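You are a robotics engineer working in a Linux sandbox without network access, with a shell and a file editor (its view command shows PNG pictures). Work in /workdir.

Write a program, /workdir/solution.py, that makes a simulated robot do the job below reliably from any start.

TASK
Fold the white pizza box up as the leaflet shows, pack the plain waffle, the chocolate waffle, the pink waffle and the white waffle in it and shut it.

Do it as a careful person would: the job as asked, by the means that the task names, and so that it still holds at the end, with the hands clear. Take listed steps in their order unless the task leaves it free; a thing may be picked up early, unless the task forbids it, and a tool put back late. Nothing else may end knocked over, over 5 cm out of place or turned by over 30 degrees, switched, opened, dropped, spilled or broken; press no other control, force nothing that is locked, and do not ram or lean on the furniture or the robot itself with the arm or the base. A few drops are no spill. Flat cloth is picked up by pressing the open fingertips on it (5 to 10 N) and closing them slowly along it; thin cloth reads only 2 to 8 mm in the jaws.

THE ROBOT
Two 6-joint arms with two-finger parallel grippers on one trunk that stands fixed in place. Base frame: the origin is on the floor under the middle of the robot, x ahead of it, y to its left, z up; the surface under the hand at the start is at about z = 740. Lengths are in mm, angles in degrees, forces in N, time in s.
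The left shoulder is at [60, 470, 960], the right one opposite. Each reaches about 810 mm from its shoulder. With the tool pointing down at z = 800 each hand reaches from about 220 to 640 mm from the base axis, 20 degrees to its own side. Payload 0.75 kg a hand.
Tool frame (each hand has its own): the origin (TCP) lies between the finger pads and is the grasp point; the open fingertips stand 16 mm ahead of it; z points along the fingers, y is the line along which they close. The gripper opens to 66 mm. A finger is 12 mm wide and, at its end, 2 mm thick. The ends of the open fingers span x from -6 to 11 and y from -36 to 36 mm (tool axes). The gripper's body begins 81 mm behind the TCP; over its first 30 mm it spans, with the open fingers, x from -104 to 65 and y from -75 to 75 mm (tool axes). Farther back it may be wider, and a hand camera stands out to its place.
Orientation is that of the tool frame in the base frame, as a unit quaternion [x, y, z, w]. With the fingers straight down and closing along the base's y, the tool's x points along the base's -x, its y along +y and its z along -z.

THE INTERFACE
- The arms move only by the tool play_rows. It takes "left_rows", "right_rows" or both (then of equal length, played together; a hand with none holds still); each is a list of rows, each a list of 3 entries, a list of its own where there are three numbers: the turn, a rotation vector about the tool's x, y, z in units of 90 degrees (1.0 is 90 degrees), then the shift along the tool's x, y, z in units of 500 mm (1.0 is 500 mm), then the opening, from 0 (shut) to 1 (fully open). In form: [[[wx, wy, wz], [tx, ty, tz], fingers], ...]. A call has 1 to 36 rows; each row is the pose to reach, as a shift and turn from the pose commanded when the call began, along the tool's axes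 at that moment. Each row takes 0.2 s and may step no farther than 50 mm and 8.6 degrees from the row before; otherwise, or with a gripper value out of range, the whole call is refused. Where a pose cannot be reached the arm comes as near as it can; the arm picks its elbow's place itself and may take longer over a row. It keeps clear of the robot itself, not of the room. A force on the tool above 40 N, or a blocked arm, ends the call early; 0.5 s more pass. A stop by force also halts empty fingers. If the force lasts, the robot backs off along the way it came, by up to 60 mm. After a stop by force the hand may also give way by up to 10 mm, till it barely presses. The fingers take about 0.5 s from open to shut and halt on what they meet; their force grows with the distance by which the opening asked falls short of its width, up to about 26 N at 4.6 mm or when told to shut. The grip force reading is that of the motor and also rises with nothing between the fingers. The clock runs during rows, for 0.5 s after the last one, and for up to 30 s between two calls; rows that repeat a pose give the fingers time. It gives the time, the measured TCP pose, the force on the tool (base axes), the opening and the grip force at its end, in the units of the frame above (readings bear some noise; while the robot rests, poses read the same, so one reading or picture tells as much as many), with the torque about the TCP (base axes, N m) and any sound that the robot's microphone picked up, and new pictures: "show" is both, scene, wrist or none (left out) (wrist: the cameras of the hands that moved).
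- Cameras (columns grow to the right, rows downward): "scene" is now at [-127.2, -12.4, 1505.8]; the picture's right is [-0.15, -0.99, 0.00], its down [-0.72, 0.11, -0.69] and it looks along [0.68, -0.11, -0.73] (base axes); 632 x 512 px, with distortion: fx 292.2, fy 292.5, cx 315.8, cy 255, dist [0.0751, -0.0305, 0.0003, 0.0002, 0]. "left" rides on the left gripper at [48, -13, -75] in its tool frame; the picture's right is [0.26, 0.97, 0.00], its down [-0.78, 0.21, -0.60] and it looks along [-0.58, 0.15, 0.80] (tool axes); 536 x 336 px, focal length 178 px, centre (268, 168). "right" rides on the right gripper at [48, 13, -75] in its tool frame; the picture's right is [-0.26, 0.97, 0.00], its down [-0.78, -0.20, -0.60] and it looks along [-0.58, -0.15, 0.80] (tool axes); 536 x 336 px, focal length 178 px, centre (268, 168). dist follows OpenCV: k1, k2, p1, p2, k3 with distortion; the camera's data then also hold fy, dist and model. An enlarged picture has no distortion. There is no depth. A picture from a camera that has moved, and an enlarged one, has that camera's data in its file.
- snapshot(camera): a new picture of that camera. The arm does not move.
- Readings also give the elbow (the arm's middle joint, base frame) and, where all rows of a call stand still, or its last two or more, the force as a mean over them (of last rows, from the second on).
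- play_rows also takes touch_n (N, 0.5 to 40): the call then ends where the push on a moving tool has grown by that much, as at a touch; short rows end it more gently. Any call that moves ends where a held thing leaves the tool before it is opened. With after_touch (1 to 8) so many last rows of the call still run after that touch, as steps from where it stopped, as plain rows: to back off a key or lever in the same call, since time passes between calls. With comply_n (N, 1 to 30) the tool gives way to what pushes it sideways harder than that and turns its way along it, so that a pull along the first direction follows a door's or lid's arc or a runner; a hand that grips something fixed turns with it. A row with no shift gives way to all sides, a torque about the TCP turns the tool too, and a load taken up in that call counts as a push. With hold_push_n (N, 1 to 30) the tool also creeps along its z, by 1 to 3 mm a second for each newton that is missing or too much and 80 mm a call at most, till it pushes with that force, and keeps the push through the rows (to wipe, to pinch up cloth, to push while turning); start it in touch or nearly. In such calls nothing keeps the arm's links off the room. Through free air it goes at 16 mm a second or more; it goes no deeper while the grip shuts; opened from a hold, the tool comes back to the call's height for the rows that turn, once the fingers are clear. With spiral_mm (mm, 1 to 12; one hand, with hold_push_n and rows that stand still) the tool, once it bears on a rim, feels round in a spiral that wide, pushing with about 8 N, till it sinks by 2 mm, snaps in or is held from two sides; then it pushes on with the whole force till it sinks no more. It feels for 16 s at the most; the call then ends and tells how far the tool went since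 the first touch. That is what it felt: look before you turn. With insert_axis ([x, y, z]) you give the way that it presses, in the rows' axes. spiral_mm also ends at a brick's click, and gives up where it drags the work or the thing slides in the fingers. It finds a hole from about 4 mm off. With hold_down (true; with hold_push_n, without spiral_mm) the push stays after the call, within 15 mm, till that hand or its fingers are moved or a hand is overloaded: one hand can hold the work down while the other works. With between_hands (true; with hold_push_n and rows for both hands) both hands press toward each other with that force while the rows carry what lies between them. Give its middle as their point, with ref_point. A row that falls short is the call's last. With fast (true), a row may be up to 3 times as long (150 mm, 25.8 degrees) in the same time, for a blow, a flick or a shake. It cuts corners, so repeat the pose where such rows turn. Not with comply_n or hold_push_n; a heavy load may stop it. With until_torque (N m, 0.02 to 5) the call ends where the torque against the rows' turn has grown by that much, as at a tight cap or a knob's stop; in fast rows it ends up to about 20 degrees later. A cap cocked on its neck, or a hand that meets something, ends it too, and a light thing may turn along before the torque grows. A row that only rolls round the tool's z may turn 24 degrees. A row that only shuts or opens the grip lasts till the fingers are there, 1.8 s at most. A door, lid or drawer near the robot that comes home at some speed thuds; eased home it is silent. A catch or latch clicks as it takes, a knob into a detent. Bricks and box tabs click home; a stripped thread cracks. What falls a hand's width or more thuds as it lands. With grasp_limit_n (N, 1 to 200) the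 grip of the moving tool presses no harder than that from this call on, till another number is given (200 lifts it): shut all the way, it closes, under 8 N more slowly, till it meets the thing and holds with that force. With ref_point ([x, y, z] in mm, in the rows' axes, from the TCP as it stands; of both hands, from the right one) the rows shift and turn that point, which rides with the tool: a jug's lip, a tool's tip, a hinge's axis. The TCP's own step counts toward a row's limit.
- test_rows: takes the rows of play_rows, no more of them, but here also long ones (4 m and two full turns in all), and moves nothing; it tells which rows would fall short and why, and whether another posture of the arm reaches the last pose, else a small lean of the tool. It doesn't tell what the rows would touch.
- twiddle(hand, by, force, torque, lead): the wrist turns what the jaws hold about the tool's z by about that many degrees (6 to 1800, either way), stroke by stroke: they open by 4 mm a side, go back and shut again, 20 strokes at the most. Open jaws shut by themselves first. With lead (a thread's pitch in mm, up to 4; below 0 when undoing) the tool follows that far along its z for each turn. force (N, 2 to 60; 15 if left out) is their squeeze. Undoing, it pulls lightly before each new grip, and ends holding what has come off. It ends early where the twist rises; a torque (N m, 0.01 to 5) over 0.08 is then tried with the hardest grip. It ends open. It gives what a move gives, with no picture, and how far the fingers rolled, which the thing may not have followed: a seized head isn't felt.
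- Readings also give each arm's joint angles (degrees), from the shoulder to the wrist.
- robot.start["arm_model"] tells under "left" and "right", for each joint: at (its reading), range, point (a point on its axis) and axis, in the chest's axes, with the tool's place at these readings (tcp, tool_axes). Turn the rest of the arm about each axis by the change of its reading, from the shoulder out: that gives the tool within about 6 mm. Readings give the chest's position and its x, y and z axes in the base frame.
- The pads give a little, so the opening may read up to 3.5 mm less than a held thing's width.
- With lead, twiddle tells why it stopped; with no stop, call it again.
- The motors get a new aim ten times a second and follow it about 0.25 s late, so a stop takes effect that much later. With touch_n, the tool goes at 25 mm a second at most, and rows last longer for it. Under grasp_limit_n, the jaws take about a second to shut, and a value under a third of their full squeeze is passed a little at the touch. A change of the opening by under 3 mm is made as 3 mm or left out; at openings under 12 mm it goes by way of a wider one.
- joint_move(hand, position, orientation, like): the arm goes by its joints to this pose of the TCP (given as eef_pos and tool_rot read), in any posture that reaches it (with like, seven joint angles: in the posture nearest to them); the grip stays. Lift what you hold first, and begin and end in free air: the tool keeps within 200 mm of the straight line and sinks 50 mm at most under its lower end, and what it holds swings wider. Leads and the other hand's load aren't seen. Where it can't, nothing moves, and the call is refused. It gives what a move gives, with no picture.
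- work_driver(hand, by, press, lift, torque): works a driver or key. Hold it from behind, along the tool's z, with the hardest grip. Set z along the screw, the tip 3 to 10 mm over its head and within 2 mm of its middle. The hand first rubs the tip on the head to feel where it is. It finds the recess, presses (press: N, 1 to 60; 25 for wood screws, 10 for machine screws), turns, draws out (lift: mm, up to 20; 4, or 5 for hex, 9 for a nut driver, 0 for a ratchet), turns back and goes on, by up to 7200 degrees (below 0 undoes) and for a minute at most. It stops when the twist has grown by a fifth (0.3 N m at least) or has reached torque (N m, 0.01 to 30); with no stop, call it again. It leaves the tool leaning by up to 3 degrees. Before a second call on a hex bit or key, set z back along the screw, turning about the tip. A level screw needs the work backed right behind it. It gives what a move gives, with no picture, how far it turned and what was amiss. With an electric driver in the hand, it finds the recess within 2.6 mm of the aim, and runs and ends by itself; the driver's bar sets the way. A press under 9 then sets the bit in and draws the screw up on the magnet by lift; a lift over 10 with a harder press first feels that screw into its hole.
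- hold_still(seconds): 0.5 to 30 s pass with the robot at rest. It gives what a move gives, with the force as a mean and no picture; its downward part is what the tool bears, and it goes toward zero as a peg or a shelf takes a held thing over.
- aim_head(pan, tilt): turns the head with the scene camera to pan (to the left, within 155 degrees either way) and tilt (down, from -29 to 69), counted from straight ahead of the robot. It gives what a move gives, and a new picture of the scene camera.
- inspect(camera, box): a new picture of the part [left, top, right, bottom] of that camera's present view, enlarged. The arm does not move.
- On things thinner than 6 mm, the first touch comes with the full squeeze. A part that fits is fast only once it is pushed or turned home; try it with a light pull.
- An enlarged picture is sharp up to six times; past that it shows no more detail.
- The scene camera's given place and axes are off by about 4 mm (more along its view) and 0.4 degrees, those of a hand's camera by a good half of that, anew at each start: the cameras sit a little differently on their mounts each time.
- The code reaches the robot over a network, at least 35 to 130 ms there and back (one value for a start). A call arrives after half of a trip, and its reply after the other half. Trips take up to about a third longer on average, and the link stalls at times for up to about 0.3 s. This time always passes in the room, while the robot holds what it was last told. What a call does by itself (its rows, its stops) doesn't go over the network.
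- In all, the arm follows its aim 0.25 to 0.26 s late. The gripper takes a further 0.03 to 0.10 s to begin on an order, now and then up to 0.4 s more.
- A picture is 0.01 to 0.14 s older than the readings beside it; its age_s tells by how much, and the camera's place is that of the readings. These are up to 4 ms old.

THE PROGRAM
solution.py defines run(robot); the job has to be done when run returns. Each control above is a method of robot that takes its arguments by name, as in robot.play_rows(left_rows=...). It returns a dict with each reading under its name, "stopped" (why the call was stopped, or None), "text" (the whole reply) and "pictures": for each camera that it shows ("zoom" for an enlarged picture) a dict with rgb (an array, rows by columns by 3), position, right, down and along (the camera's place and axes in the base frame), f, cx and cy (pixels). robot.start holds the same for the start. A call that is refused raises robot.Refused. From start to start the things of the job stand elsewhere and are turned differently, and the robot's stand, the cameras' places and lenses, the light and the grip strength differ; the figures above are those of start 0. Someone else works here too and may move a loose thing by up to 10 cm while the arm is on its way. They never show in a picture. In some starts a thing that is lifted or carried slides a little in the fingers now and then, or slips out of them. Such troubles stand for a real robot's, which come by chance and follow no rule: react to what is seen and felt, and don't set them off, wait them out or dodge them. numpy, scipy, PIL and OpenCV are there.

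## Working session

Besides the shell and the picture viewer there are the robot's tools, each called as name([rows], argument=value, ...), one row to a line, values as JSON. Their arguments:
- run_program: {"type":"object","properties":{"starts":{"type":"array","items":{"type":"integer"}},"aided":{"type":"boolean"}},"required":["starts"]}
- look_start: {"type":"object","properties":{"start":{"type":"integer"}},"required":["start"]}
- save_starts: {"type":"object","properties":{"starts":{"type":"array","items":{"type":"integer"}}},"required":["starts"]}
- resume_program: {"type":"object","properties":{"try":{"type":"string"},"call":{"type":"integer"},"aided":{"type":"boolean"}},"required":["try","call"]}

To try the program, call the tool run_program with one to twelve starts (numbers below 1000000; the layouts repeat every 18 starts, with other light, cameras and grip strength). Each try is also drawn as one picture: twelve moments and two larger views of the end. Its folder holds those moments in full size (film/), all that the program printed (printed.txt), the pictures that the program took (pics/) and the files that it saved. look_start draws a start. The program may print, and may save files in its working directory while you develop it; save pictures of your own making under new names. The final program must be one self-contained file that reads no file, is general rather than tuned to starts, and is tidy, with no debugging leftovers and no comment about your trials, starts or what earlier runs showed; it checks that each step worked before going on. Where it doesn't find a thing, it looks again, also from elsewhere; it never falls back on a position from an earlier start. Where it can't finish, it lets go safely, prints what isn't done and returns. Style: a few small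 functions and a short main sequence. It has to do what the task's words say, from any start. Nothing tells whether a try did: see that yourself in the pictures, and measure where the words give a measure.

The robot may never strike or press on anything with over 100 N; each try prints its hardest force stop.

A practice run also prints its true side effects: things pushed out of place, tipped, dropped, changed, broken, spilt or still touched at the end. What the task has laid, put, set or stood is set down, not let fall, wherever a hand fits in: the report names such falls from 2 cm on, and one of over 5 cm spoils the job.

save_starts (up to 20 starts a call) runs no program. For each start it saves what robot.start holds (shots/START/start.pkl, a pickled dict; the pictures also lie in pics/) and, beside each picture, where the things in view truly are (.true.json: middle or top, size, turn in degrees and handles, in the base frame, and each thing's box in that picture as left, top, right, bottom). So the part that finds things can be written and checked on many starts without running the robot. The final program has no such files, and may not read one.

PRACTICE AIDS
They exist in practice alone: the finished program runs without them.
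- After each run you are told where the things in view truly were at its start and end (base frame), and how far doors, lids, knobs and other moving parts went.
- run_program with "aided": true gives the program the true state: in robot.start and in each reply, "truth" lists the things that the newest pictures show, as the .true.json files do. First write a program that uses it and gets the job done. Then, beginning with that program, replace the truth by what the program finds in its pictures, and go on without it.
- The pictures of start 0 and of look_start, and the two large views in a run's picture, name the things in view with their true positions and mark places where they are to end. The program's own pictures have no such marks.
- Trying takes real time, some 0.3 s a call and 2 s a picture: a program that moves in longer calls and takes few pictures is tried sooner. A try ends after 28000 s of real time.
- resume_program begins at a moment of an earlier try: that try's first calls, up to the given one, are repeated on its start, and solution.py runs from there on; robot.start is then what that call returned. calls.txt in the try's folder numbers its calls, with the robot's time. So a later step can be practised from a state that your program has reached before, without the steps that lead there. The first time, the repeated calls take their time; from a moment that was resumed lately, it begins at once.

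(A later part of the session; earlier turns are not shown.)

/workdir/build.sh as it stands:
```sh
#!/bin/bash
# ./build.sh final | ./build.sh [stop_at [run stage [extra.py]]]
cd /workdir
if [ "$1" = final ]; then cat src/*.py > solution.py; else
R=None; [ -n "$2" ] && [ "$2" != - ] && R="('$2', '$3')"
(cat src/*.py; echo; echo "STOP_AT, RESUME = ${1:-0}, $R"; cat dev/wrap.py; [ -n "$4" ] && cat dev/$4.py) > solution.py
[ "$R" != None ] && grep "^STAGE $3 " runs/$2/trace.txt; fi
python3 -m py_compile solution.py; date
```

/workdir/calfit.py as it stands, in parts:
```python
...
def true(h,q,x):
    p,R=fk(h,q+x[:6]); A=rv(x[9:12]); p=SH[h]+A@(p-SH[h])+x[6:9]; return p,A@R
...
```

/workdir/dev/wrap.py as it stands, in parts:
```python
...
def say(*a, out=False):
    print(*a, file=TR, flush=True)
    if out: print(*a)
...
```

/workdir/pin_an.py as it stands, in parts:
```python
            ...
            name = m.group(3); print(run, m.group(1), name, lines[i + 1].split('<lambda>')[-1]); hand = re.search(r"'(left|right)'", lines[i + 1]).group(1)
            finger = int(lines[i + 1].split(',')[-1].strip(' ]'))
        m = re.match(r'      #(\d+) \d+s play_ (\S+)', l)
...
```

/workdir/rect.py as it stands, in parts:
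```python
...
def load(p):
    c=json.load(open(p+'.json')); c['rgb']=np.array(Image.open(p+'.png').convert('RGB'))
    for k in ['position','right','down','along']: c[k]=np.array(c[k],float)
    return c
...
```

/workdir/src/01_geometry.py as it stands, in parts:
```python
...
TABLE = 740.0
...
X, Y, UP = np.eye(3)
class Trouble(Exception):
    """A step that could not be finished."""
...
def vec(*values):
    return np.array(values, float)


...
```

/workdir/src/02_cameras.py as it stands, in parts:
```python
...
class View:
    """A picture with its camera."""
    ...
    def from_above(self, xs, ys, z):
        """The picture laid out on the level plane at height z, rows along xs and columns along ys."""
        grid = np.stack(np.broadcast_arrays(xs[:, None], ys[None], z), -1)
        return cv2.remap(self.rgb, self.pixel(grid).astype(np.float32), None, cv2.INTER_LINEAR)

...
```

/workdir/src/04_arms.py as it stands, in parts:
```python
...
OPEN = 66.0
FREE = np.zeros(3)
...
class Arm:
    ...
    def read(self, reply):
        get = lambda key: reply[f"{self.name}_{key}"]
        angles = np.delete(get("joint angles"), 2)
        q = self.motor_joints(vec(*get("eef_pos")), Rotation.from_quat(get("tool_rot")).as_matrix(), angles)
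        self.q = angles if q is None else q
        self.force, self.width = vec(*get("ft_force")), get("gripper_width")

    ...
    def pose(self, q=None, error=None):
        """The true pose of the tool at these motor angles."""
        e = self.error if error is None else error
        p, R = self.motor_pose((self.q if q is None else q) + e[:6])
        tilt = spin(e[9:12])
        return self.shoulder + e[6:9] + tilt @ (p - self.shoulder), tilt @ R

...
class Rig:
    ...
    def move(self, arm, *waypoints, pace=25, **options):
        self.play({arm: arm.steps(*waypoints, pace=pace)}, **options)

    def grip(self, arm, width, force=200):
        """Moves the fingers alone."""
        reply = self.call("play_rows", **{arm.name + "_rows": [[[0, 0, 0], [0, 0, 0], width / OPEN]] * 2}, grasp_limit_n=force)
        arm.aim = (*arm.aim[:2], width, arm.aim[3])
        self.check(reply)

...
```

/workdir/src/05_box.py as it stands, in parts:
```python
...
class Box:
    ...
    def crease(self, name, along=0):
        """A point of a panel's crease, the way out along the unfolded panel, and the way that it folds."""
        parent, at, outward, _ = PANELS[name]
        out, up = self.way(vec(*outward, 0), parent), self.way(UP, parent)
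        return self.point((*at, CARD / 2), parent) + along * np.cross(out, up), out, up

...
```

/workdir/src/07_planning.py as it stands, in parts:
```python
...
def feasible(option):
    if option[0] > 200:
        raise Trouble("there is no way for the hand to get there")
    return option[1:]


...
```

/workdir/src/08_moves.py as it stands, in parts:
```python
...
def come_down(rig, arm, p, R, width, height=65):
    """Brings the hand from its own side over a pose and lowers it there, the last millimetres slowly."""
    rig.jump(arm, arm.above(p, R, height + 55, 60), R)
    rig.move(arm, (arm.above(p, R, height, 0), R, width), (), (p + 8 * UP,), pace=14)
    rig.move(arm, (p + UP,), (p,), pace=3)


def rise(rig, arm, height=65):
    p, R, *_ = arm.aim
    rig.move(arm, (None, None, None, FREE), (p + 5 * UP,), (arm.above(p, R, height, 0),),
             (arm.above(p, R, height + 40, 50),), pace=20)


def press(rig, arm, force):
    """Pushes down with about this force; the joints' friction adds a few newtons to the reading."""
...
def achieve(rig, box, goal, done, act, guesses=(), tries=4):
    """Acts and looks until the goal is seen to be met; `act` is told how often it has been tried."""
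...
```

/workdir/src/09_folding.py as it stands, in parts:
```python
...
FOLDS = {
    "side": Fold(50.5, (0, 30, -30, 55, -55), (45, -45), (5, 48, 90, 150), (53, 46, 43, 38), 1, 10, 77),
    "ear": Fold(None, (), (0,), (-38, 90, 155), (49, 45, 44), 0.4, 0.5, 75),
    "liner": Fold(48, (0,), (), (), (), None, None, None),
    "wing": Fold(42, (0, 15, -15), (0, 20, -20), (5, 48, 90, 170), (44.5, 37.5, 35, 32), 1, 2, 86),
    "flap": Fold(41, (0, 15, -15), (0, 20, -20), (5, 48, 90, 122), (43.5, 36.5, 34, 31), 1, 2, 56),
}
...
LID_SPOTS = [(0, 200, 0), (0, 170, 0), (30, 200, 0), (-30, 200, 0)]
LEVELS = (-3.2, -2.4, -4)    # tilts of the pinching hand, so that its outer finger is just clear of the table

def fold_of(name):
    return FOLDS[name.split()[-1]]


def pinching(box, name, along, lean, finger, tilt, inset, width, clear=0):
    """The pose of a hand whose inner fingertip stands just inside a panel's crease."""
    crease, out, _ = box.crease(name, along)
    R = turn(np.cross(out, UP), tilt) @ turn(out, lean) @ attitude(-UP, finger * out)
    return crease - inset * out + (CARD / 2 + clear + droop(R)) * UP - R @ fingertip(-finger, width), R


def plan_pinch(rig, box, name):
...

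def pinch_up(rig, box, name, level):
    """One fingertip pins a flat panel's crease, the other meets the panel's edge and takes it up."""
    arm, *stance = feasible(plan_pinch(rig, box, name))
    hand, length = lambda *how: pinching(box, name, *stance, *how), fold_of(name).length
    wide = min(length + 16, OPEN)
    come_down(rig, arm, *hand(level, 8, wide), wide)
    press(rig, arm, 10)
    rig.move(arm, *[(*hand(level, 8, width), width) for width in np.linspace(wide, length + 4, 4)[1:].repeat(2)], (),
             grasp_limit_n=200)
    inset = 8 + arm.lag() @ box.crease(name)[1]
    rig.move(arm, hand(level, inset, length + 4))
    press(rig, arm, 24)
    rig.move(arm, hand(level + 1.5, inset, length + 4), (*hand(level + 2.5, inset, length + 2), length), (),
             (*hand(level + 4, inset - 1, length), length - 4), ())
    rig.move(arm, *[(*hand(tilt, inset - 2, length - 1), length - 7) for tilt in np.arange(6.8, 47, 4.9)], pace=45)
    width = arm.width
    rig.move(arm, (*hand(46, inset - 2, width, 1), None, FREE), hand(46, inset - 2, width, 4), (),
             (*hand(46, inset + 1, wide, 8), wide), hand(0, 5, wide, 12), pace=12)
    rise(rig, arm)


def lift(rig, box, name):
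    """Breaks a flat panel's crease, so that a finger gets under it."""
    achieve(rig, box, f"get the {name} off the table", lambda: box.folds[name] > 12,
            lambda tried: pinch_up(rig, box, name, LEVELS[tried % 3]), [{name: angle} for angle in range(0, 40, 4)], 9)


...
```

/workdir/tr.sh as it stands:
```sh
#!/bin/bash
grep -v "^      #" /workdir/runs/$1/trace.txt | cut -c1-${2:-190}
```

```bash
cd /workdir && python3 - <<'EOF'
import re
def sub(f, a, b, n=1):
    s = open(f).read(); assert s.count(a) >= 1, (f, a); open(f, 'w').write(s.replace(a, b) if n == 0 else s.replace(a, b, n))
sub('src/04_arms.py', 'self.force, self.width = vec(*get("ft_force")), get("gripper_width")', 'self.force, self.width = vec(*get("ft_force")), min(max(get("gripper_width"), 0), OPEN)')
s = open('src/09_folding.py').read()
a, b = s.index('def pinch_up'), s.index('def lift(')
s = s[:a] + '''def pinch_up(rig, box, name, level, squeeze=13, shove=8, load=24):
    """One fingertip pins the card just inside a flat panel's crease, the other meets the panel's edge and takes it up."""
    arm, *stance = feasible(plan_pinch(rig, box, name))
    length, out = fold_of(name).length, box.crease(name)[1]
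    wide = min(length + 17, OPEN)
    inset = wide - length - 5.5
    hand = lambda tilt, width, clear=0: pinching(box, name, *stance, tilt, inset, width, clear)
    come_down(rig, arm, *hand(level, wide), wide)
    press(rig, arm, load)
    rig.move(arm, (*hand(level, length + inset), None, arm.aim[3] - shove * out))
    rig.grip(arm, 0, squeeze)
    if arm.width < length - 2:
        raise Trouble("the finger has missed the edge")
    with suppress(Slip):
        rig.move(arm, *[hand(tilt, arm.width - tilt / 10) for tilt in np.linspace(level, 46, 11)[1:]], (), pace=45)
    with suppress(Slip):
        rig.move(arm, (*arm.pose(), None, FREE), ())
    p, R = arm.pose()
    rig.move(arm, (p + 4 * UP, R, arm.width), (p + 10 * UP, R, wide), hand(0, wide, 14), pace=12, grasp_limit_n=200)
    rise(rig, arm)


''' + s[b:]
s = s.replace('LEVELS = (-3.2, -2.4, -4) ', 'LEVELS = (-2.4, -1.8, -2.9) ')
s = s.replace('(5, 48, 90, 150), (53, 46, 43, 38)', '(5, 9, 48, 90, 150), (53, 45.5, 44.5, 43, 38)')
s = s.replace('(5, 48, 90, 170), (44.5, 37.5, 35, 32)', '(5, 9, 48, 90, 170), (44.5, 37, 36, 35, 32)')
s = s.replace('(5, 48, 90, 122), (43.5, 36.5, 34, 31)', '(5, 9, 48, 90, 122), (43.5, 36, 35, 34, 31)')
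open('src/09_folding.py', 'w').write(s)
EOF
cat > dev/x1.py <<'EOF'

VARIANTS = [(13, 8, 24), (17, 10, 24), (10, 8, 24), (13, 0, 24)]
def fold_tray(rig, box, clear):
    global achieve
    k = int(abs(box.pose[0])) % 4
    for name in ('left side', 'right side', 'liner', 'left wing', 'right wing', 'flap'):
        if plan_pinch(rig, box, name)[0] > 70: say('SKIP', name); continue
        def act(tried):
            nonlocal k
            k += 1; say('  VARIANT', VARIANTS[k % 4]); pinch_up(rig, box, name, LEVELS[0], *VARIANTS[k % 4])
        with suppress(Trouble):
            achieve(rig, box, f"get the {name} off the table", lambda: box.folds[name] > 12, act, [{name: a} for a in range(0, 40, 4)], 3)
    raise SystemExit
EOF
./build.sh 0 - - x1
```

```text
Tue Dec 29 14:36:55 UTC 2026
```

run_program(starts=[7,0,13,9], aided=true)

```text
start 7: the program ran to its end; ended at 171 s after 101 calls; force stops 0; side effects: none; picture: runs/053_start7/film.png
truly, at the start (base frame, mm): white pizza box middle [455.0, 11.0, 741.0], turned -16.0 degrees; plain waffle middle [314.0, -262.0, 760.0], turned -106.0 degrees; white pizza box inside top [455.0, 13.0, 743.0], turned -16.0 degrees; chocolate waffle middle [394.0, -289.0, 760.0], turned -113.0 degrees; pink waffle middle [473.0, -316.0, 760.0], turned -107.0 degrees; white waffle middle [553.0, -344.0, 760.0], turned -111.0 degrees; white pizza box left side middle [328.0, 48.0, 741.0], turned to 0.0 degrees (shut 90.0, open 0.0); white pizza box left front ear middle [299.0, -53.0, 741.0], turned to -0.0 degrees (shut 90.0, open 0.0); power valve middle [350.0, -453.0, 792.0], turned -90.0 degrees; power valve middle [415.0, -453.0, 792.0], turned -90.0 degrees; small valve middle [260.0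, -445.0, 778.0], turned -90.0 degrees; white pizza box left back ear middle [357.0, 148.0, 741.0], turned to 0.0 degrees (shut 90.0, open 0.0); waffle board middle [433.0, -303.0, 745.0], turned -109.0 degrees; power valve middle [480.0, -453.0, 792.0], turned -90.0 degrees; small valve middle [260.0, -495.0, 778.0], turned -90.0 degrees; white pizza box front wall middle [426.0, -89.0, 741.0], turned to -0.0 degrees (shut 90.0, open 0.0)
truly, at the end (base frame, mm): white pizza box middle [480.0, 2.0, 742.0], turned -14.0 degrees; plain waffle middle [314.0, -262.0, 760.0], turned -106.0 degrees; white pizza box inside top [480.0, 4.0, 743.0], turned -14.0 degrees; chocolate waffle middle [394.0, -289.0, 760.0], turned -113.0 degrees; pink waffle middle [473.0, -316.0, 760.0], turned -107.0 degrees; white waffle middle [553.0, -344.0, 760.0], turned -111.0 degrees; power valve middle [350.0, -453.0, 792.0], turned -90.0 degrees; small valve middle [260.0, -445.0, 778.0], turned -90.0 degrees; wheel unit middle [282.0, 436.0, 769.0], turned -90.0 degrees; power valve middle [415.0, -453.0, 792.0], turned -90.0 degrees; small valve middle [260.0, -495.0, 778.0], turned -90.0 degrees; ball castor middle [282.0, 368.0, 753.0], turned -90.0 degrees; wheel unit middle [282.0, 506.0, 769.0], turned -90.0 degrees; small valve middle [350.0, -518.0, 778.0], turned -90.0 degrees; rectifier valve middle [415.0, -518.0, 792.0], turned -90.0 degrees; side brush middle [396.0, 389.0, 747.0], turned -90.0 degrees
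truly, parts that move: white pizza box left side turns from 90 (shut) to 0 (open) degrees: 0 at the start, 0 to 58.9 on the way, 27 at the end; white pizza box left front ear turns from 90 (shut) to 0 (open) degrees: -0 at the start, -0 to -0 on the way, 0 at the end; white pizza box left back ear turns from 90 (shut) to 0 (open) degrees: 0 at the start, 0 to 0 on the way, 0 at the end; white pizza box front wall turns from 90 (shut) to 0 (open) degrees: -0 at the start, -0 to 0.2 on the way, 0 at the end; white pizza box wall top turns from 90 (shut) to 0 (open) degrees: -0 at the start, -0 to -0 on the way, -0 at the end; white pizza box back wall turns from 90 (shut) to 0 (open) degrees: -0 at the start, -0.1 to -0 on the way, -0 at the end; white pizza box inner wall turns from 90 (shut) to 0 (open) degrees: -0 at the start, -0 to -0 on the way, -0 at the end; white pizza box right side turns from 90 (shut) to 0 (open) degrees: 0 at the start, 0 to 0 on the way, 0 at the end
END t=171 calls=101 retries=['get the left side off the table x2']

start 0: the program ran to its end; ended at 197 s after 116 calls; force stops 1, the hardest at 40 N; side effects: none; picture: runs/053_start0/film.png
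truly, at the start (base frame, mm): white pizza box middle [429.0, 166.0, 741.0], turned -177.0 degrees; plain waffle middle [272.0, -261.0, 760.0], turned -90.0 degrees; white pizza box inside top [429.0, 165.0, 743.0], turned -177.0 degrees; chocolate waffle middle [356.0, -265.0, 760.0], turned -97.0 degrees; pink waffle middle [440.0, -269.0, 760.0], turned -91.0 degrees; white waffle middle [524.0, -273.0, 760.0], turned -95.0 degrees; power valve middle [415.0, -403.0, 792.0], turned -90.0 degrees; power valve middle [480.0, -403.0, 792.0], turned -90.0 degrees; power valve middle [350.0, -403.0, 792.0], turned -90.0 degrees; waffle board middle [398.0, -267.0, 745.0], turned -93.0 degrees; rectifier valve middle [415.0, -468.0, 792.0], turned -90.0 degrees; power valve middle [480.0, -468.0, 792.0], turned -90.0 degrees; white pizza box right back ear middle [303.0, 56.0, 741.0], turned to 0.0 degrees (shut 90.0, open 0.0); valve block middle [415.0, -435.0, 748.0], turned -90.0 degrees; white pizza box right side middle [298.0, 160.0, 741.0], turned to 0.0 degrees (shut 90.0, open 0.0); small valve middle [350.0, -468.0, 778.0], turned -90.0 degrees
truly, at the end (base frame, mm): white pizza box middle [451.0, 162.0, 742.0], turned -175.0 degrees; plain waffle middle [272.0, -261.0, 760.0], turned -90.0 degrees; white pizza box inside top [451.0, 160.0, 743.0], turned -175.0 degrees; chocolate waffle middle [356.0, -265.0, 760.0], turned -97.0 degrees; pink waffle middle [440.0, -269.0, 760.0], turned -91.0 degrees; white waffle middle [524.0, -273.0, 760.0], turned -95.0 degrees; power valve middle [350.0, -403.0, 792.0], turned -90.0 degrees; small valve middle [260.0, -395.0, 778.0], turned -90.0 degrees; small valve middle [260.0, -445.0, 778.0], turned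 -90.0 degrees; power valve middle [415.0, -403.0, 792.0], turned -90.0 degrees; small valve middle [350.0, -468.0, 778.0], turned -90.0 degrees; small valve middle [260.0, -495.0, 778.0], turned -90.0 degrees; rectifier valve middle [415.0, -468.0, 792.0], turned -90.0 degrees; ball castor middle [282.0, 418.0, 753.0], turned -90.0 degrees; wheel unit middle [282.0, 486.0, 769.0], turned -90.0 degrees; small valve block middle [260.0, -445.0, 748.0], turned -90.0 degrees
truly, parts that move: white pizza box right back ear turns from 90 (shut) to 0 (open) degrees: 0 at the start, 0 to 0 on the way, 0 at the end; white pizza box right side turns from 90 (shut) to 0 (open) degrees: 0 at the start, 0 to 52.9 on the way, 23.5 at the end; white pizza box back wall turns from 90 (shut) to 0 (open) degrees: -0 at the start, -0 to 3 on the way, 0 at the end; white pizza box right lid wing turns from 90 (shut) to 0 (open) degrees: 0 at the start, 0 to 54.2 on the way, 26.3 at the end; white pizza box lid turns from 90 (shut) to 0 (open) degrees: 0 at the start, -0.1 to 3.6 on the way, -0.1 at the end; white pizza box lid flap turns from 90 (shut) to 0 (open) degrees: 0 at the start, 0 to 47.2 on the way, 17 at the end; white pizza box left back ear turns from 90 (shut) to 0 (open) degrees: 0 at the start, 0 to 0 on the way, -0 at the end; white pizza box front wall turns from 90 (shut) to 0 (open) degrees: -0 at the start, -0.1 to 0.1 on the way, 0 at the end
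END t=197 calls=116 retries=None

start 13: the program ran to its end; ended at 267 s after 156 calls; force stops 0; side effects: waffle box left side is still touched; picture: runs/053_start13/film.png
truly, at the start (base frame, mm): white pizza box middle [462.0, 124.0, 741.0], turned 141.0 degrees; plain waffle middle [616.0, -270.0, 760.0], turned 96.0 degrees; white pizza box inside top [461.0, 123.0, 743.0], turned 141.0 degrees; chocolate waffle middle [532.0, -275.0, 760.0], turned 89.0 degrees; pink waffle middle [448.0, -279.0, 760.0], turned 95.0 degrees; white waffle middle [364.0, -284.0, 760.0], turned 91.0 degrees; small valve middle [360.0, -395.0, 778.0], turned -90.0 degrees; white pizza box back wall middle [396.0, 43.0, 741.0], turned to -0.0 degrees (shut 90.0, open 0.0); power valve middle [450.0, -403.0, 792.0], turned -90.0 degrees; white pizza box lid middle [333.0, -34.0, 741.0], turned to -0.0 degrees (shut 90.0, open 0.0); white pizza box right back ear middle [294.0, 127.0, 741.0], turned to 0.0 degrees (shut 90.0, open 0.0); white pizza box right lid wing middle [237.0, 41.0, 741.0], turned to 0.0 degrees (shut 90.0, open 0.0); small valve middle [360.0, -445.0, 778.0], turned -90.0 degrees; power valve middle [515.0, -403.0, 792.0], turned -90.0 degrees; white pizza box right side middle [360.0, 207.0, 741.0], turned to 0.0 degrees (shut 90.0, open 0.0); waffle board middle [490.0, -277.0, 745.0], turned 93.0 degrees
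truly, at the end (base frame, mm): white pizza box middle [134.0, 111.0, 193.0], turned 27.0 degrees; plain waffle middle [616.0, -270.0, 760.0], turned 96.0 degrees; chocolate waffle middle [532.0, -275.0, 760.0], turned 89.0 degrees; pink waffle middle [448.0, -279.0, 760.0], turned 95.0 degrees; white waffle middle [364.0, -284.0, 760.0], turned 91.0 degrees; small valve middle [360.0, -395.0, 778.0], turned -90.0 degrees; small valve middle [360.0, -445.0, 778.0], turned -90.0 degrees; small valve middle [360.0, -495.0, 778.0], turned -90.0 degrees; power valve middle [450.0, -403.0, 792.0], turned -90.0 degrees; ball castor middle [382.0, 418.0, 753.0], turned -90.0 degrees; wheel unit middle [382.0, 486.0, 769.0], turned -90.0 degrees; small valve block middle [360.0, -445.0, 748.0], turned -90.0 degrees; small valve middle [450.0, -468.0, 778.0], turned -90.0 degrees; wheel unit middle [382.0, 556.0, 769.0], turned -90.0 degrees; power valve middle [515.0, -403.0, 792.0], turned -90.0 degrees; rectifier valve middle [515.0, -468.0, 792.0], turned -90.0 degrees
truly, parts that move: white pizza box back wall turns from 90 (shut) to 0 (open) degrees: -0 at the start, -2.7 to 0.1 on the way, -0.1 at the end; white pizza box lid turns from 90 (shut) to 0 (open) degrees: -0 at the start, -1.6 to 0.1 on the way, -0.8 at the end; white pizza box right back ear turns from 90 (shut) to 0 (open) degrees: 0 at the start, 0 to 0.1 on the way, 0.1 at the end; white pizza box right lid wing turns from 90 (shut) to 0 (open) degrees: 0 at the start, 0 to 0 on the way, -0 at the end; white pizza box right side turns from 90 (shut) to 0 (open) degrees: 0 at the start, 0 to 29.9 on the way, 21.5 at the end; white pizza box right front ear turns from 90 (shut) to 0 (open) degrees: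 -0 at the start, -0 to -0 on the way, 0 at the end; white pizza box lid flap turns from 90 (shut) to 0 (open) degrees: 0 at the start, 0 to 0.6 on the way, 0.6 at the end; white pizza box left lid wing turns from 90 (shut) to 0 (open) degrees: 0 at the start, 0 to 47.2 on the way, 21.3 at the end
END t=264 calls=156 retries=['get the left side off the table x2', 'get the left wing off the table x2']

start 9: the program ran to its end; ended at 168 s after 103 calls; force stops 1, the hardest at 40 N; side effects: none; picture: runs/053_start9/film.png
truly, at the start (base frame, mm): white pizza box middle [465.0, 90.0, 741.0], turned -179.0 degrees; plain waffle middle [400.0, -301.0, 760.0], turned -83.0 degrees; white pizza box inside top [465.0, 88.0, 743.0], turned -179.0 degrees; chocolate waffle middle [484.0, -296.0, 760.0], turned -90.0 degrees; pink waffle middle [568.0, -290.0, 760.0], turned -84.0 degrees; white waffle middle [651.0, -284.0, 760.0], turned -88.0 degrees; white pizza box right side middle [333.0, 88.0, 741.0], turned to 0.0 degrees (shut 90.0, open 0.0); white pizza box right back ear middle [334.0, -15.0, 741.0], turned to 0.0 degrees (shut 90.0, open 0.0); white pizza box right front ear middle [332.0, 193.0, 741.0], turned to -0.0 degrees (shut 90.0, open 0.0); power valve middle [400.0, -403.0, 792.0], turned -90.0 degrees; power valve middle [465.0, -403.0, 792.0], turned -90.0 degrees; white pizza box back wall middle [466.0, -14.0, 741.0], turned to -0.0 degrees (shut 90.0, open 0.0); power valve middle [530.0, -403.0, 792.0], turned -90.0 degrees; rectifier valve middle [465.0, -468.0, 792.0], turned -90.0 degrees; white pizza box right lid wing middle [346.0, -118.0, 741.0], turned to 0.0 degrees (shut 90.0, open 0.0); white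 pizza box front wall middle [463.0, 194.0, 741.0], turned to -0.0 degrees (shut 90.0, open 0.0)
truly, at the end (base frame, mm): white pizza box middle [475.0, 85.0, 742.0], turned -180.0 degrees; plain waffle middle [400.0, -301.0, 760.0], turned -83.0 degrees; white pizza box inside top [475.0, 84.0, 743.0], turned -180.0 degrees; chocolate waffle middle [484.0, -296.0, 760.0], turned -90.0 degrees; pink waffle middle [568.0, -290.0, 760.0], turned -84.0 degrees; white waffle middle [651.0, -284.0, 760.0], turned -88.0 degrees; small valve middle [310.0, -395.0, 778.0], turned -90.0 degrees; small valve middle [310.0, -445.0, 778.0], turned -90.0 degrees; power valve middle [400.0, -403.0, 792.0], turned -90.0 degrees; small valve middle [310.0, -495.0, 778.0], turned -90.0 degrees; small valve block middle [310.0, -445.0, 748.0], turned -90.0 degrees; small valve middle [400.0, -468.0, 778.0], turned -90.0 degrees; ball castor middle [332.0, 418.0, 753.0], turned -90.0 degrees; wheel unit middle [332.0, 486.0, 769.0], turned -90.0 degrees; power valve middle [465.0, -403.0, 792.0], turned -90.0 degrees; rectifier valve middle [465.0, -468.0, 792.0], turned -90.0 degrees
truly, parts that move: white pizza box right side turns from 90 (shut) to 0 (open) degrees: 0 at the start, 0 to 20.8 on the way, 20.8 at the end; white pizza box right back ear turns from 90 (shut) to 0 (open) degrees: 0 at the start, 0 to 0 on the way, 0 at the end; white pizza box right front ear turns from 90 (shut) to 0 (open) degrees: -0 at the start, -0 to -0 on the way, 0 at the end; white pizza box back wall turns from 90 (shut) to 0 (open) degrees: -0 at the start, -0.1 to -0 on the way, 0 at the end; white pizza box right lid wing turns from 90 (shut) to 0 (open) degrees: 0 at the start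, 0 to 47.5 on the way, 22.3 at the end; white pizza box front wall turns from 90 (shut) to 0 (open) degrees: -0 at the start, -0.2 to -0 on the way, -0.2 at the end; white pizza box lid turns from 90 (shut) to 0 (open) degrees: 0 at the start, 0 to 0.1 on the way, -0 at the end; white pizza box lid flap turns from 90 (shut) to 0 (open) degrees: 0 at the start, 0 to 59.8 on the way, 27.7 at the end
END t=168 calls=103 retries=None
```

```bash
cd /workdir && sed -i 's/print(run, m.group(1), name, lines\[i + 1\].*hand = re.search(r"\x27(left|right)\x27", lines\[i + 1\]).group(1)/cl = next(x for x in lines[i:] if "cost" in x); print(run, m.group(1), name, lines[i + 1] if "VARI" in lines[i + 1] else "", cl.split("round")[-1][-28:]); hand = re.search(r"\x27(left|right)\x27", cl).group(1)/; s/finger = int(lines\[i + 1\]/finger = int(cl/' pin_an.py && python3 pin_an.py 053_start13 053_start7 | grep -v "come_d\|press"; ./tr.sh 053_start13 170 | grep -v "cost\|VARI"
```

```text
053_start13 1_0 left side   VARIANT (10, 8, 24) act 45 ['right', 55, 30, -1]
   pinch_ tilt  -2.1 w 66.1 inner(-10.0, 4.4) outer(  5.5, 2.0) Fz  28 T  0.54 g 0
   pinch_ tilt  -2.0 w 63.5 inner( -8.4, 4.8) outer(  4.5, 2.5) Fz  28 T  0.20 g 8
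   pinch_ tilt  42.9 w  7.0 inner(-13.6, 4.5) outer(-59.0, 9.3) Fz  21 T  0.32 g 0
   pinch_ tilt  42.7 w  0.0 inner(-10.4, 6.1) outer(-60.9, 6.1) Fz  -4 T -0.02 g 0
   pinch_ tilt   0.1 w 66.1 inner( -6.8,16.5) outer(  8.8,16.6) Fz   2 T  0.04 g 0
   ->   [-4.5 -2.5 -0.6]
053_start13 1_1 left side   VARIANT (13, 0, 24) act 44 ['right', 55, 30, -1]
   pinch_ tilt  -2.0 w 66.1 inner(-10.0, 4.3) outer(  5.5, 2.0) Fz  25 T -0.14 g 0
   pinch_ tilt  -2.0 w 60.0 inner( -7.6, 4.3) outer(  1.9, 2.2) Fz  28 T -0.64 g 13
   pinch_ tilt  43.3 w 46.4 inner(  1.4, 4.8) outer(-15.4,36.6) Fz  27 T -0.42 g 13
   pinch_ tilt  43.1 w 26.4 inner(  9.4,15.8) outer(-21.9,33.8) Fz  -4 T  0.01 g 0
   pinch_ tilt   0.4 w 65.8 inner( -9.1,13.4) outer(  6.2,13.8) Fz   2 T  0.05 g 0
   -> ls=21  [ 1.8 -0.1 -1.2]
053_start13 2_0 right side   VARIANT (13, 8, 24) h_up act 6 ['left', 0, 0, 1]
   pinch_ tilt  -2.2 w 64.4 inner(-10.2, 5.3) outer(  3.7, 2.8) Fz  28 T -0.85 g 0
   pinch_ tilt  -2.4 w 59.7 inner(-10.2, 4.8) outer( -1.1, 2.2) Fz  25 T -0.74 g 13
   pinch_ tilt  45.7 w 44.1 inner( -7.4, 5.3) outer(-27.1,36.8) Fz  20 T  0.04 g 0
   pinch_ tilt  45.3 w  9.0 inner(  2.9,18.1) outer(-41.3,24.5) Fz  -4 T  0.14 g 0
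   pinch_ tilt   0.6 w 65.8 inner( -7.1,15.7) outer(  8.2,16.3) Fz  -3 T  0.13 g 0
   -> rs=21 ls=21  [ 2.4 -2.9 -0.4]
053_start13 3_0 liner   VARIANT (17, 10, 24) _up act 5 ['left', 0, -5, 1]
   pinch_ tilt  -2.7 w 66.1 inner(-13.4, 5.1) outer(  4.6, 2.0) Fz  24 T  1.14 g 1
   pinch_ tilt  -3.3 w 49.3 inner( -4.5, 5.0) outer( -3.3, 2.2) Fz  24 T  0.11 g 16
   pinch_ tilt  42.9 w 45.2 inner(-37.0, 4.5) outer(-51.9,35.3) Fz  36 T -0.54 g 14
   pinch_ tilt  42.9 w 25.8 inner(-28.5,15.6) outer(-57.6,33.1) Fz  -2 T  0.01 g 0
   pinch_ tilt   0.5 w 65.2 inner( -8.8,15.2) outer(  8.4,15.8) Fz   2 T  0.08 g 0
   -> rs=21 ls=22  [-16.4 -20.7  -0.3]
053_start13 4_0 left wing   VARIANT (10, 8, 24) up act 0 ['right', 0, 0, -1]
   pinch_ tilt  -2.5 w 58.9 inner(-11.5, 3.7) outer(  5.3, 1.1) Fz  27 T  0.33 g 1
   pinch_ tilt  -2.6 w 57.7 inner(-10.6, 3.9) outer(  5.0, 1.3) Fz  27 T  0.43 g 8
   pinch_ tilt  43.0 w  0.0 inner(-11.9, 3.2) outer(-53.9, 3.2) Fz   8 T  0.17 g 20
   pinch_ tilt  42.9 w  0.0 inner(-12.3, 4.0) outer(-54.3, 4.0) Fz  -3 T -0.01 g 20
   pinch_ tilt   0.3 w 58.6 inner(-10.4,17.6) outer(  6.2,18.0) Fz  -2 T  0.04 g 0
   -> liner=19 rs=21 ls=22  [-5.4 -0.2 -0.8]
053_start13 4_1 left wing   VARIANT (13, 0, 24) up act 0 ['right', 0, 0, -1]
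   pinch_ tilt  -2.3 w 58.6 inner(-10.6, 3.7) outer(  6.0, 1.3) Fz  26 T -0.79 g 0
   pinch_ tilt  -2.4 w 53.1 inner(-10.9, 3.6) outer(  0.2, 1.4) Fz  25 T -0.69 g 13
   pinch_ tilt  44.6 w 38.0 inner( -4.9, 4.5) outer(-19.8,31.2) Fz  22 T -0.21 g 12
   pinch_ tilt  44.7 w 22.6 inner(  0.8,11.7) outer(-25.1,27.5) Fz  -5 T -0.11 g 0
   pinch_ tilt   0.4 w 58.6 inner( -9.3,16.6) outer(  7.3,17.0) Fz  -3 T  0.04 g 0
   -> liner=19 rs=21 ls=22 lw=29  [-1.3  1.3 -1.4]
053_start13 5_0 flap   VARIANT (13, 8, 24) t 26 ['right', -15, -20, -1]
   pinch_ tilt  -0.4 w 58.6 inner( -5.7,-13.9) outer( 11.9,-14.3) Fz  -2 T -0.14 g 0
   pinch_ tilt  -0.9 w  0.0 inner( 21.4,-13.4) outer(-19.6,-13.4) Fz  -3 T  0.05 g 8
   -> liner=16 flap=20 rs=22 ls=26 lw=29  [  8.4 -12.1   0.1]
053_start7 1_0 left side   VARIANT (17, 10, 24) ct 26 ['right', -30, -20, 1]
   pinch_ tilt  -2.5 w 66.0 inner(-10.6, 4.2) outer(  4.9, 1.4) Fz  22 T  0.45 g 0
   pinch_ tilt  -2.9 w 53.4 inner( -1.3, 4.0) outer(  1.6, 1.2) Fz  24 T -0.04 g 16
   pinch_ tilt  43.3 w  0.0 inner( -5.8, 1.6) outer(-56.3, 1.6) Fz  15 T  0.16 g 23
   pinch_ tilt  43.2 w  0.0 inner( -6.6, 2.1) outer(-57.1, 2.1) Fz  -2 T  0.03 g 23
   pinch_ tilt   0.2 w 66.0 inner( -8.9,16.7) outer(  6.6,16.9) Fz  -3 T  0.07 g 0
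   -> ls=6  [20.  -4.1  2.4]
053_start7 1_1 left side   VARIANT (10, 8, 24) ct 31 ['right', -30, -25, 1]
   pinch_ tilt  -2.4 w 66.0 inner(-10.3, 4.3) outer(  5.1, 1.5) Fz  22 T  0.40 g 0
   pinch_ tilt  -2.4 w 63.9 inner( -8.6, 4.1) outer(  4.8, 1.5) Fz  26 T  0.34 g 8
   pinch_ tilt  44.1 w 49.3 inner( -4.9, 4.0) outer(-20.0,38.3) Fz  24 T -0.07 g 4
   pinch_ tilt  43.9 w 35.4 inner(  1.9,10.9) outer(-23.2,35.5) Fz  -2 T -0.09 g 0
   pinch_ tilt   0.6 w 65.6 inner( -8.6,14.3) outer(  6.5,15.0) Fz  -4 T  0.10 g 0
   -> ls=26  [3.8 0.7 0.8]
053_start7 2_0 left wing   VARIANT (13, 0, 24) _up act 10 ['left', 0, 0, 1]
   pinch_ tilt  -2.6 w 58.1 inner(-11.8, 4.9) outer(  4.3, 2.3) Fz  25 T -0.78 g 1
   pinch_ tilt  -2.5 w 53.0 inner(-11.0, 4.7) outer( -0.0, 2.4) Fz  26 T -0.81 g 12
   pinch_ tilt  46.6 w 38.4 inner( -2.9, 5.0) outer(-18.5,32.9) Fz  18 T -0.20 g 12
   pinch_ tilt  46.9 w 16.3 inner(  5.9,15.3) outer(-24.9,27.2) Fz  -2 T -0.16 g 0
   pinch_ tilt   0.3 w 58.8 inner( -9.6,16.5) outer(  7.2,16.8) Fz  -4 T  0.08 g 0
   -> ls=26 lw=22  [ 2.5 -2.  -0.8]
053_start7 3_0 flap   VARIANT (13, 8, 24) _up act 5 ['left', 0, -5, 1]
   pinch_ tilt  -2.9 w 59.2 inner(-12.4, 4.8) outer(  5.7, 1.8) Fz  25 T  0.39 g 1
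   pinch_ tilt  -3.2 w 52.0 inner( -8.6, 4.6) outer(  2.4, 1.7) Fz  29 T -0.02 g 11
   pinch_ tilt  44.0 w 39.1 inner( -1.7, 4.6) outer(-14.6,31.8) Fz  26 T  0.08 g 12
   pinch_ tilt  43.7 w 12.2 inner(  7.0,20.8) outer(-25.2,29.3) Fz   2 T -0.03 g 0
   pinch_ tilt   0.6 w 57.8 inner( -8.7,14.0) outer(  8.1,14.6) Fz  -3 T  0.08 g 0
   -> flap=28 ls=26 lw=22  [-1.5 -3.7  0.3]
  LOOK #5 0.89 [457.2 119.5 141.2]  | off [-4.8 -4.5  0.2] 
  LOOK #25 0.89 [457.2 119.5 141.2]  | off [-4.8 -4.5  0.2] 
  LOOK #45 0.89 [457.2 119.6 141.2]  | off [-4.8 -4.4  0.2] 
  WAFFLES [array([ 620., -274.,   96.]), array([ 534., -278.,   88.]), array([ 450., -284.,   96.]), array([ 366., -288.,   92.])]
STAGE 1_0 call 46 t=54 get the left side off the table
  LOOK #60 0.88 [452.7 117.1 140.6]  | off [-4.3 -4.9  0.6] 
STAGE 1_1 call 60 t=83 get the left side off the table
   STOP #70 ['pinch_up', 'act'] stopped in row 5 (right hand): the held thing left the tool; the commanded pose is now the measured one
  LOOK #74 0.89 [454.5 117.  139.4] ls=21 | off [-4.5 -4.   0.4] 
STAGE 2_0 call 74 t=112 get the right side off the table
  LOOK #88 0.86 [456.9 114.1 139. ] rs=21 ls=21 | off [-5.1 -3.9  0. ] 
STAGE 3_0 call 88 t=141 get the liner off the table
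   STOP #98 ['pinch_up', 'act'] stopped in row 5 (left hand): the held thing left the tool; the commanded pose is now the measured one
  LOOK #102 0.41 [440.5  93.4 138.7] rs=21 ls=22 | off [2.5 3.4 0.7] 
  LOOK #104 wide 0.83 [434.3  85.8 138.6] liner=19 rs=20 ls=22 | off [-3.7 -4.2  0.6] 
  LOOK #105 0.82 [433.9  85.7 138.7] liner=19 rs=21 ls=22 | off [-4.1 -4.3  0.7] 
STAGE 4_0 call 105 t=170 get the left wing off the table
  LOOK #119 0.82 [428.5  85.5 137.9] liner=19 rs=21 ls=22 | off [-4.5 -4.5  0.9] 
STAGE 4_1 call 119 t=202 get the left wing off the table
  LOOK #133 0.83 [427.2  86.8 136.5] liner=19 rs=21 ls=22 lw=29 | off [-4.8 -4.2  0.5] 
SKIP right wing
STAGE 5_0 call 133 t=229 get the flap off the table
   TEXT #139 ['press', 'pinch_up'] heard: thud, thud
  TROUBLE Trouble the finger has missed the edge @ act>pinch_up
  LOOK #147 0.06 [435.6  74.7 136.6] liner=16 flap=20 rs=22 ls=26 lw=29 | off [301.6 -36.3 109.6] 
  LOOK #149 wide 0.21 [425.   49.9 174.4] liner=46 flap=27 rs=27 ls=38 lw=44 | off [291.  -61.1 147.4] 
  LOOK #150 0.13 [428.   44.3 178. ] liner=46 flap=36 rs=22 ls=27 lw=54 | off [294.  -66.7 151. ] 
  LOOK #152 wide 0.21 [444.3 -19.3 174.5] liner=22 rs=24 ls=25 lw=37 | off [ 310.3 -130.3  147.5] 
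  LOOK #153 0.11 [444.2 -21.4 174.7] liner=22 rs=30 ls=28 lw=23 | off [ 310.2 -132.4  147.7] 
  LOOK #155 wide 0.27 [405.1  74.2 175.2] liner=28 flap=-6 rs=35 ls=40 lw=30 | off [271.1 -36.8 148.2] 
  LOOK #156 0.15 [403.9  76.3 177.6] liner=28 flap=4 rs=37 ls=42 lw=13 | off [269.9 -34.7 150.6] 
END t=264 calls=156 retries=['get the left side off the table x2', 'get the left wing off the table x2']
```

View /workdir/runs/053_start13/film.png

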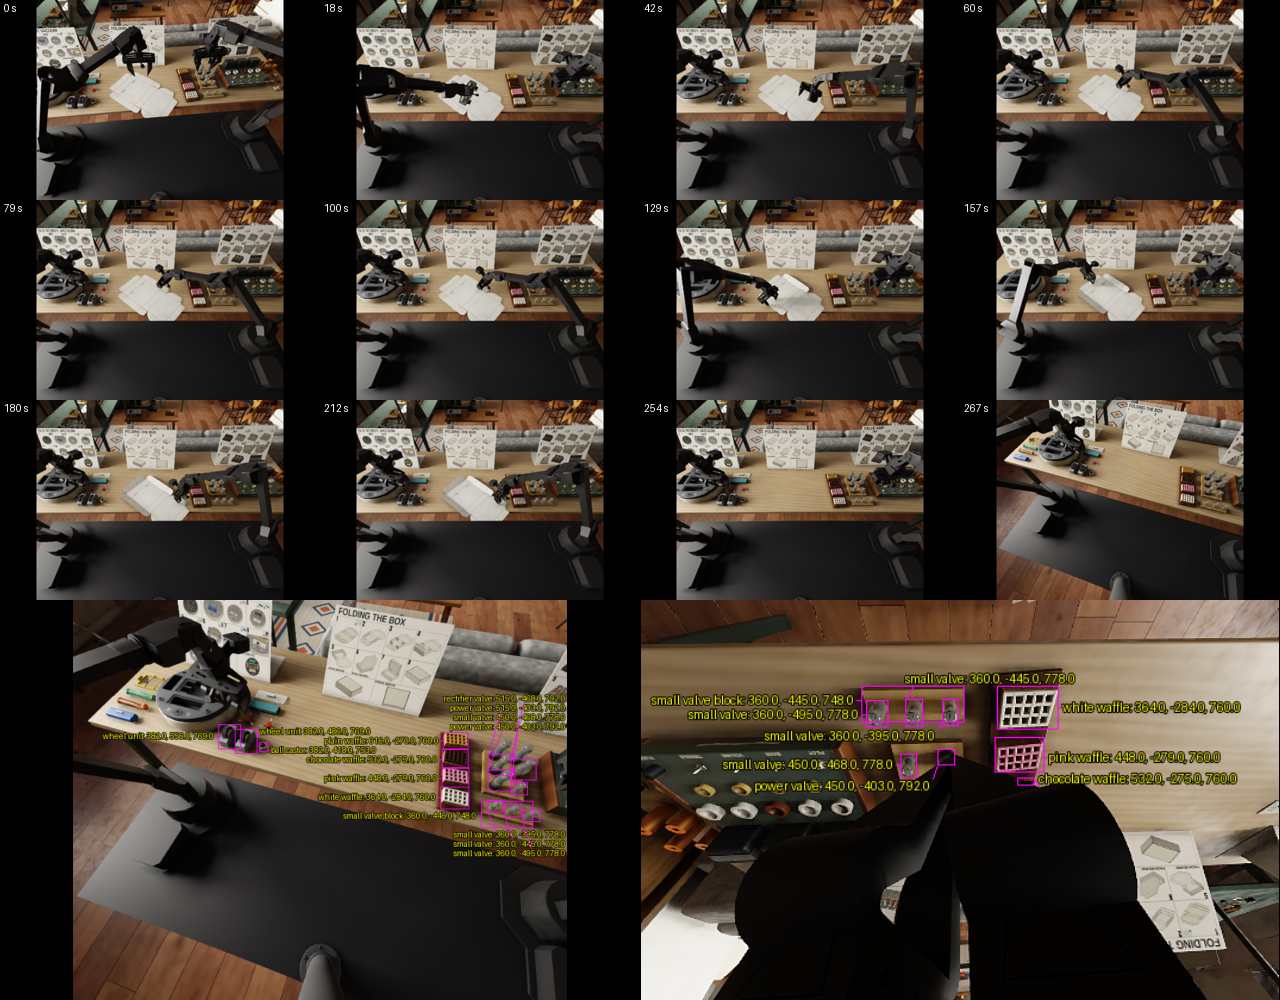

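```bash
cd /workdir && python3 pin_an.py 053_start0 053_start9 | grep -v "come_d\|press\|tilt   0\.\|tilt  -0\..*inner( -[6-9]"; grep -h "STOP\|TROUBLE" runs/053_start{0,9}/trace.txt | cut -c1-150
```

```text
053_start0 1_0 left side   VARIANT (17, 10, 24) p act 23 ['left', -55, 0, 1]
   pinch_ tilt  -2.2 w 66.1 inner(-11.7, 4.2) outer(  3.9, 1.7) Fz  22 T  0.10 g 0
   pinch_ tilt  -2.8 w 52.9 inner( -8.0, 4.2) outer( -5.7, 1.6) Fz  26 T  0.13 g 15
   pinch_ tilt  44.6 w 46.4 inner(-14.6, 4.3) outer(-32.1,36.8) Fz  31 T -0.29 g 15
   pinch_ tilt  44.8 w 10.8 inner( -0.2,19.0) outer(-43.0,26.6) Fz   1 T -0.03 g 0
   pinch_ tilt  -0.1 w 65.5 inner(-10.8,15.2) outer(  4.2,15.1) Fz   1 T  0.13 g 0
   -> ls=20  [-13.3  -2.    2.1]
053_start0 2_0 right side   VARIANT (10, 8, 24) _up act 0 ['left', 0, 0, -1]
   pinch_ tilt  -2.7 w 64.1 inner(-11.0, 3.1) outer(  2.5, 0.1) Fz  25 T -0.65 g 0
   pinch_ tilt  -3.0 w 58.5 inner(-11.0, 3.2) outer( -3.1, 0.1) Fz  26 T -0.14 g 9
   pinch_ tilt  45.0 w 50.4 inner( -8.8, 4.0) outer(-23.6,39.6) Fz  19 T -0.16 g 8
   pinch_ tilt  44.9 w 26.6 inner( -1.9,10.0) outer(-33.6,28.7) Fz   0 T  0.12 g 0
   -> rs=23 ls=20  [14.1  0.  -1.6]
053_start0 3_0 liner   VARIANT (13, 0, 24) h_up act 0 ['left', 0, 0, 1]
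   pinch_ tilt  -2.5 w 65.9 inner(-12.3, 3.7) outer(  5.5, 0.8) Fz  28 T -0.49 g 0
   pinch_ tilt  -2.6 w 59.0 inner(-11.2, 4.0) outer( -0.3, 1.3) Fz  27 T -0.91 g 12
   pinch_ tilt  45.2 w 49.0 inner( -5.2, 4.0) outer(-18.6,38.8) Fz  26 T -0.34 g 12
   pinch_ tilt  45.2 w 28.4 inner(  3.0,13.3) outer(-25.0,33.5) Fz  -5 T  0.15 g 0
   -> liner=20 rs=23 ls=20  [ 0.5 -4.   0.1]
053_start0 4_0 right wing   VARIANT (13, 8, 24) act 18 ['right', 0, -15, -1]
   pinch_ tilt  -2.6 w 59.9 inner(-12.1, 2.5) outer(  5.7,-0.3) Fz  21 T  0.19 g 0
   pinch_ tilt  -2.6 w 54.5 inner( -8.8, 2.2) outer(  3.6,-0.2) Fz  24 T -0.12 g 12
   pinch_ tilt  44.7 w 43.6 inner( -5.1, 0.8) outer(-16.1,31.4) Fz   3 T -0.09 g 13
   -> liner=20 rs=23 rw=26 ls=20  [19.8 -6.5  1. ]
053_start0 5_0 flap   VARIANT (17, 10, 24) p act 30 ['right', 0, 30, 1]
   pinch_ tilt  -2.6 w 57.4 inner(-11.1, 1.7) outer(  5.3,-0.9) Fz  23 T  0.19 g 0
   pinch_ tilt  -2.7 w 50.8 inner( -7.2, 1.5) outer(  2.5,-0.9) Fz  26 T -0.22 g 14
   pinch_ tilt  43.8 w 38.7 inner(  1.3, 1.8) outer(-11.7,28.6) Fz  33 T -0.13 g 15
   pinch_ tilt  43.2 w 21.4 inner(  7.2,11.3) outer(-18.2,26.0) Fz  -2 T -0.10 g 0
   -> liner=20 flap=16 rs=23 rw=26 ls=20  [0.4 7.6 0.4]
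053_start9 1_0 right side   VARIANT (13, 0, 24) up act 9 ['left', 55, 0, -1]
   pinch_ tilt  -2.6 w 66.0 inner( -9.5, 3.0) outer(  5.9,-0.1) Fz  26 T -1.04 g 0
   pinch_ tilt  -2.6 w 59.1 inner( -8.0, 3.2) outer(  0.5, 0.5) Fz  25 T -0.95 g 12
   pinch_ tilt  45.8 w 42.8 inner(  2.1, 4.0) outer(-18.6,34.7) Fz  -1 T  0.14 g 0
   -> rs=20  [ 0.2  0.4 -0.3]
053_start9 2_0 liner   VARIANT (13, 8, 24) _up act 5 ['left', 0, -5, 1]
   pinch_ tilt  -2.6 w 65.3 inner(-11.7, 3.2) outer(  5.5, 0.2) Fz  22 T  0.32 g 0
   pinch_ tilt  -2.6 w 58.9 inner( -7.1, 3.0) outer(  3.8, 0.3) Fz  28 T -0.40 g 12
   pinch_ tilt  44.0 w 52.4 inner( -6.1, 2.9) outer(-16.4,39.3) Fz  30 T -0.21 g 9
   pinch_ tilt  43.8 w 16.5 inner(  4.9,15.9) outer(-31.2,27.3) Fz   2 T -0.20 g 0
   -> liner=18 rs=20  [-1.2 -8.   0.1]
053_start9 3_0 right wing   VARIANT (17, 10, 24) up act 6 ['right', 0, -5, 1]
   pinch_ tilt  -2.9 w 57.9 inner(-11.0, 3.8) outer(  4.8, 0.9) Fz  26 T -0.09 g 0
   pinch_ tilt  -3.2 w 52.1 inner(-11.2, 3.9) outer( -1.2, 1.0) Fz  24 T -0.36 g 15
   pinch_ tilt  45.2 w 38.2 inner( -5.5, 2.5) outer(-20.6,29.6) Fz  24 T  0.10 g 10
   pinch_ tilt  45.1 w 13.4 inner(  2.7,13.0) outer(-29.9,22.5) Fz  -4 T  0.09 g 0
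   -> liner=18 rs=20 rw=21  [11.7  2.  -0.1]
053_start9 4_0 flap   VARIANT (10, 8, 24) act 17 ['right', 15, 10, -1]
   pinch_ tilt  -2.6 w 58.7 inner(-12.8, 3.7) outer(  4.9, 1.0) Fz  26 T  0.65 g 0
   pinch_ tilt  -2.7 w 55.3 inner( -9.4, 3.5) outer(  4.8, 0.9) Fz  29 T  0.33 g 7
   pinch_ tilt  44.3 w 46.3 inner( -8.5, 3.1) outer(-16.4,35.5) Fz  26 T -0.01 g 8
   pinch_ tilt  44.1 w 33.8 inner( -6.8,10.8) outer(-23.5,34.3) Fz  -2 T -0.18 g 0
   -> liner=18 flap=24 rs=20 rw=21  [-0.1  1.1 -0.1]
   STOP #56 ['pinch_up', 'act'] stopped in row 5 (left hand): the held thing left the tool; the commanded pose is now the measured one
   STOP #69 ['pinch_up', 'act'] stopped in row 3 (left hand): the held thing left the tool; the commanded pose is now the measured one
   STOP #95 ['pinch_up', 'act'] stopped in row 11 (right hand): the force on the tool passed its limit at 40 N (the readings are from after th
  TROUBLE Trouble stopped in row 11 (right hand): the force on the tool passed its limit at 40 N (the readings are from after the stop); t @ act>pinch
   STOP #111 ['pinch_up', 'act'] stopped in row 5 (right hand): the held thing left the tool; the commanded pose is now the measured one
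   STOP #54 ['pinch_up', 'act'] stopped in row 11 (left hand): the force on the tool passed its limit at 40 N (the readings are from after the
  TROUBLE Trouble stopped in row 11 (left hand): the force on the tool passed its limit at 40 N (the readings are from after the stop); th @ act>pinch
   STOP #71 ['pinch_up', 'act'] stopped in row 5 (left hand): the held thing left the tool; the commanded pose is now the measured one
   STOP #99 ['pinch_up', 'act'] stopped in row 5 (right hand): the held thing left the tool; the commanded pose is now the measured one
```

```bash
cd /workdir && cat > /tmp/edge.py <<'EOF'
import sys, pickle, json, glob, numpy as np
exec(''.join(open(f).read() for f in sorted(glob.glob('/workdir/src/*.py'))))
for k in range(18):
    s = pickle.load(open(f'/workdir/shots/{k}/start.pkl', 'rb')); v = View(s['pictures']['scene'])
    xs, ys = np.arange(150, 400, 1.0), np.arange(-500, 500, 2.0)
    im = v.from_above(xs, ys, TABLE).astype(float)
    prof = np.percentile(im[..., 0] + im[..., 1], 60, axis=1)
    d = prof[4:] - prof[:-4]
    T = json.load(open(glob.glob(f'/workdir/shots/{k}/pics/*scene.true.json')[0])); T = T if isinstance(T, list) else T['things']
    b = [t for t in T if t['name'] == 'white pizza box'][0]
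    print(k, 'edge', xs[2 + d.argmax()], 'box', b['centre'][:2], b['yaw'], 'valve', min([t['centre'][0] for t in T if 'valve' in t['name']], default=None))
EOF
python3 /tmp/edge.py
```

```text
0 edge 220.0 box [429.0, 166.0] -177.0 valve 350.0
1 edge 222.0 box [396.0, 40.0] 22.0 valve 310.0
2 edge 234.0 box [434.0, 112.0] 168.0 valve 310.0
3 edge 237.0 box [423.0, 181.0] 170.0 valve 310.0
4 edge 223.0 box [395.0, 137.0] 174.0 valve 310.0
5 edge 249.0 box [429.0, 78.0] 167.0 valve 310.0
6 edge 215.0 box [438.0, 133.0] 164.0 valve 360.0
7 edge 207.0 box [455.0, 11.0] -16.0 valve 260.0
8 edge 223.0 box [436.0, 107.0] 166.0 valve 260.0
9 edge 246.0 box [465.0, 90.0] -179.0 valve 400.0
10 edge 230.0 box [384.0, 179.0] 175.0 valve 310.0
11 edge 233.0 box [401.0, 162.0] 159.0 valve 400.0
12 edge 213.0 box [431.0, 150.0] 150.0 valve 310.0
13 edge 220.0 box [462.0, 124.0] 141.0 valve 360.0
14 edge 246.0 box [383.0, 198.0] -173.0 valve None
15 edge 238.0 box [444.0, 21.0] -24.0 valve 310.0
16 edge 223.0 box [408.0, 100.0] 178.0 valve 260.0
17 edge 231.0 box [476.0, 105.0] -179.0 valve 260.0
```

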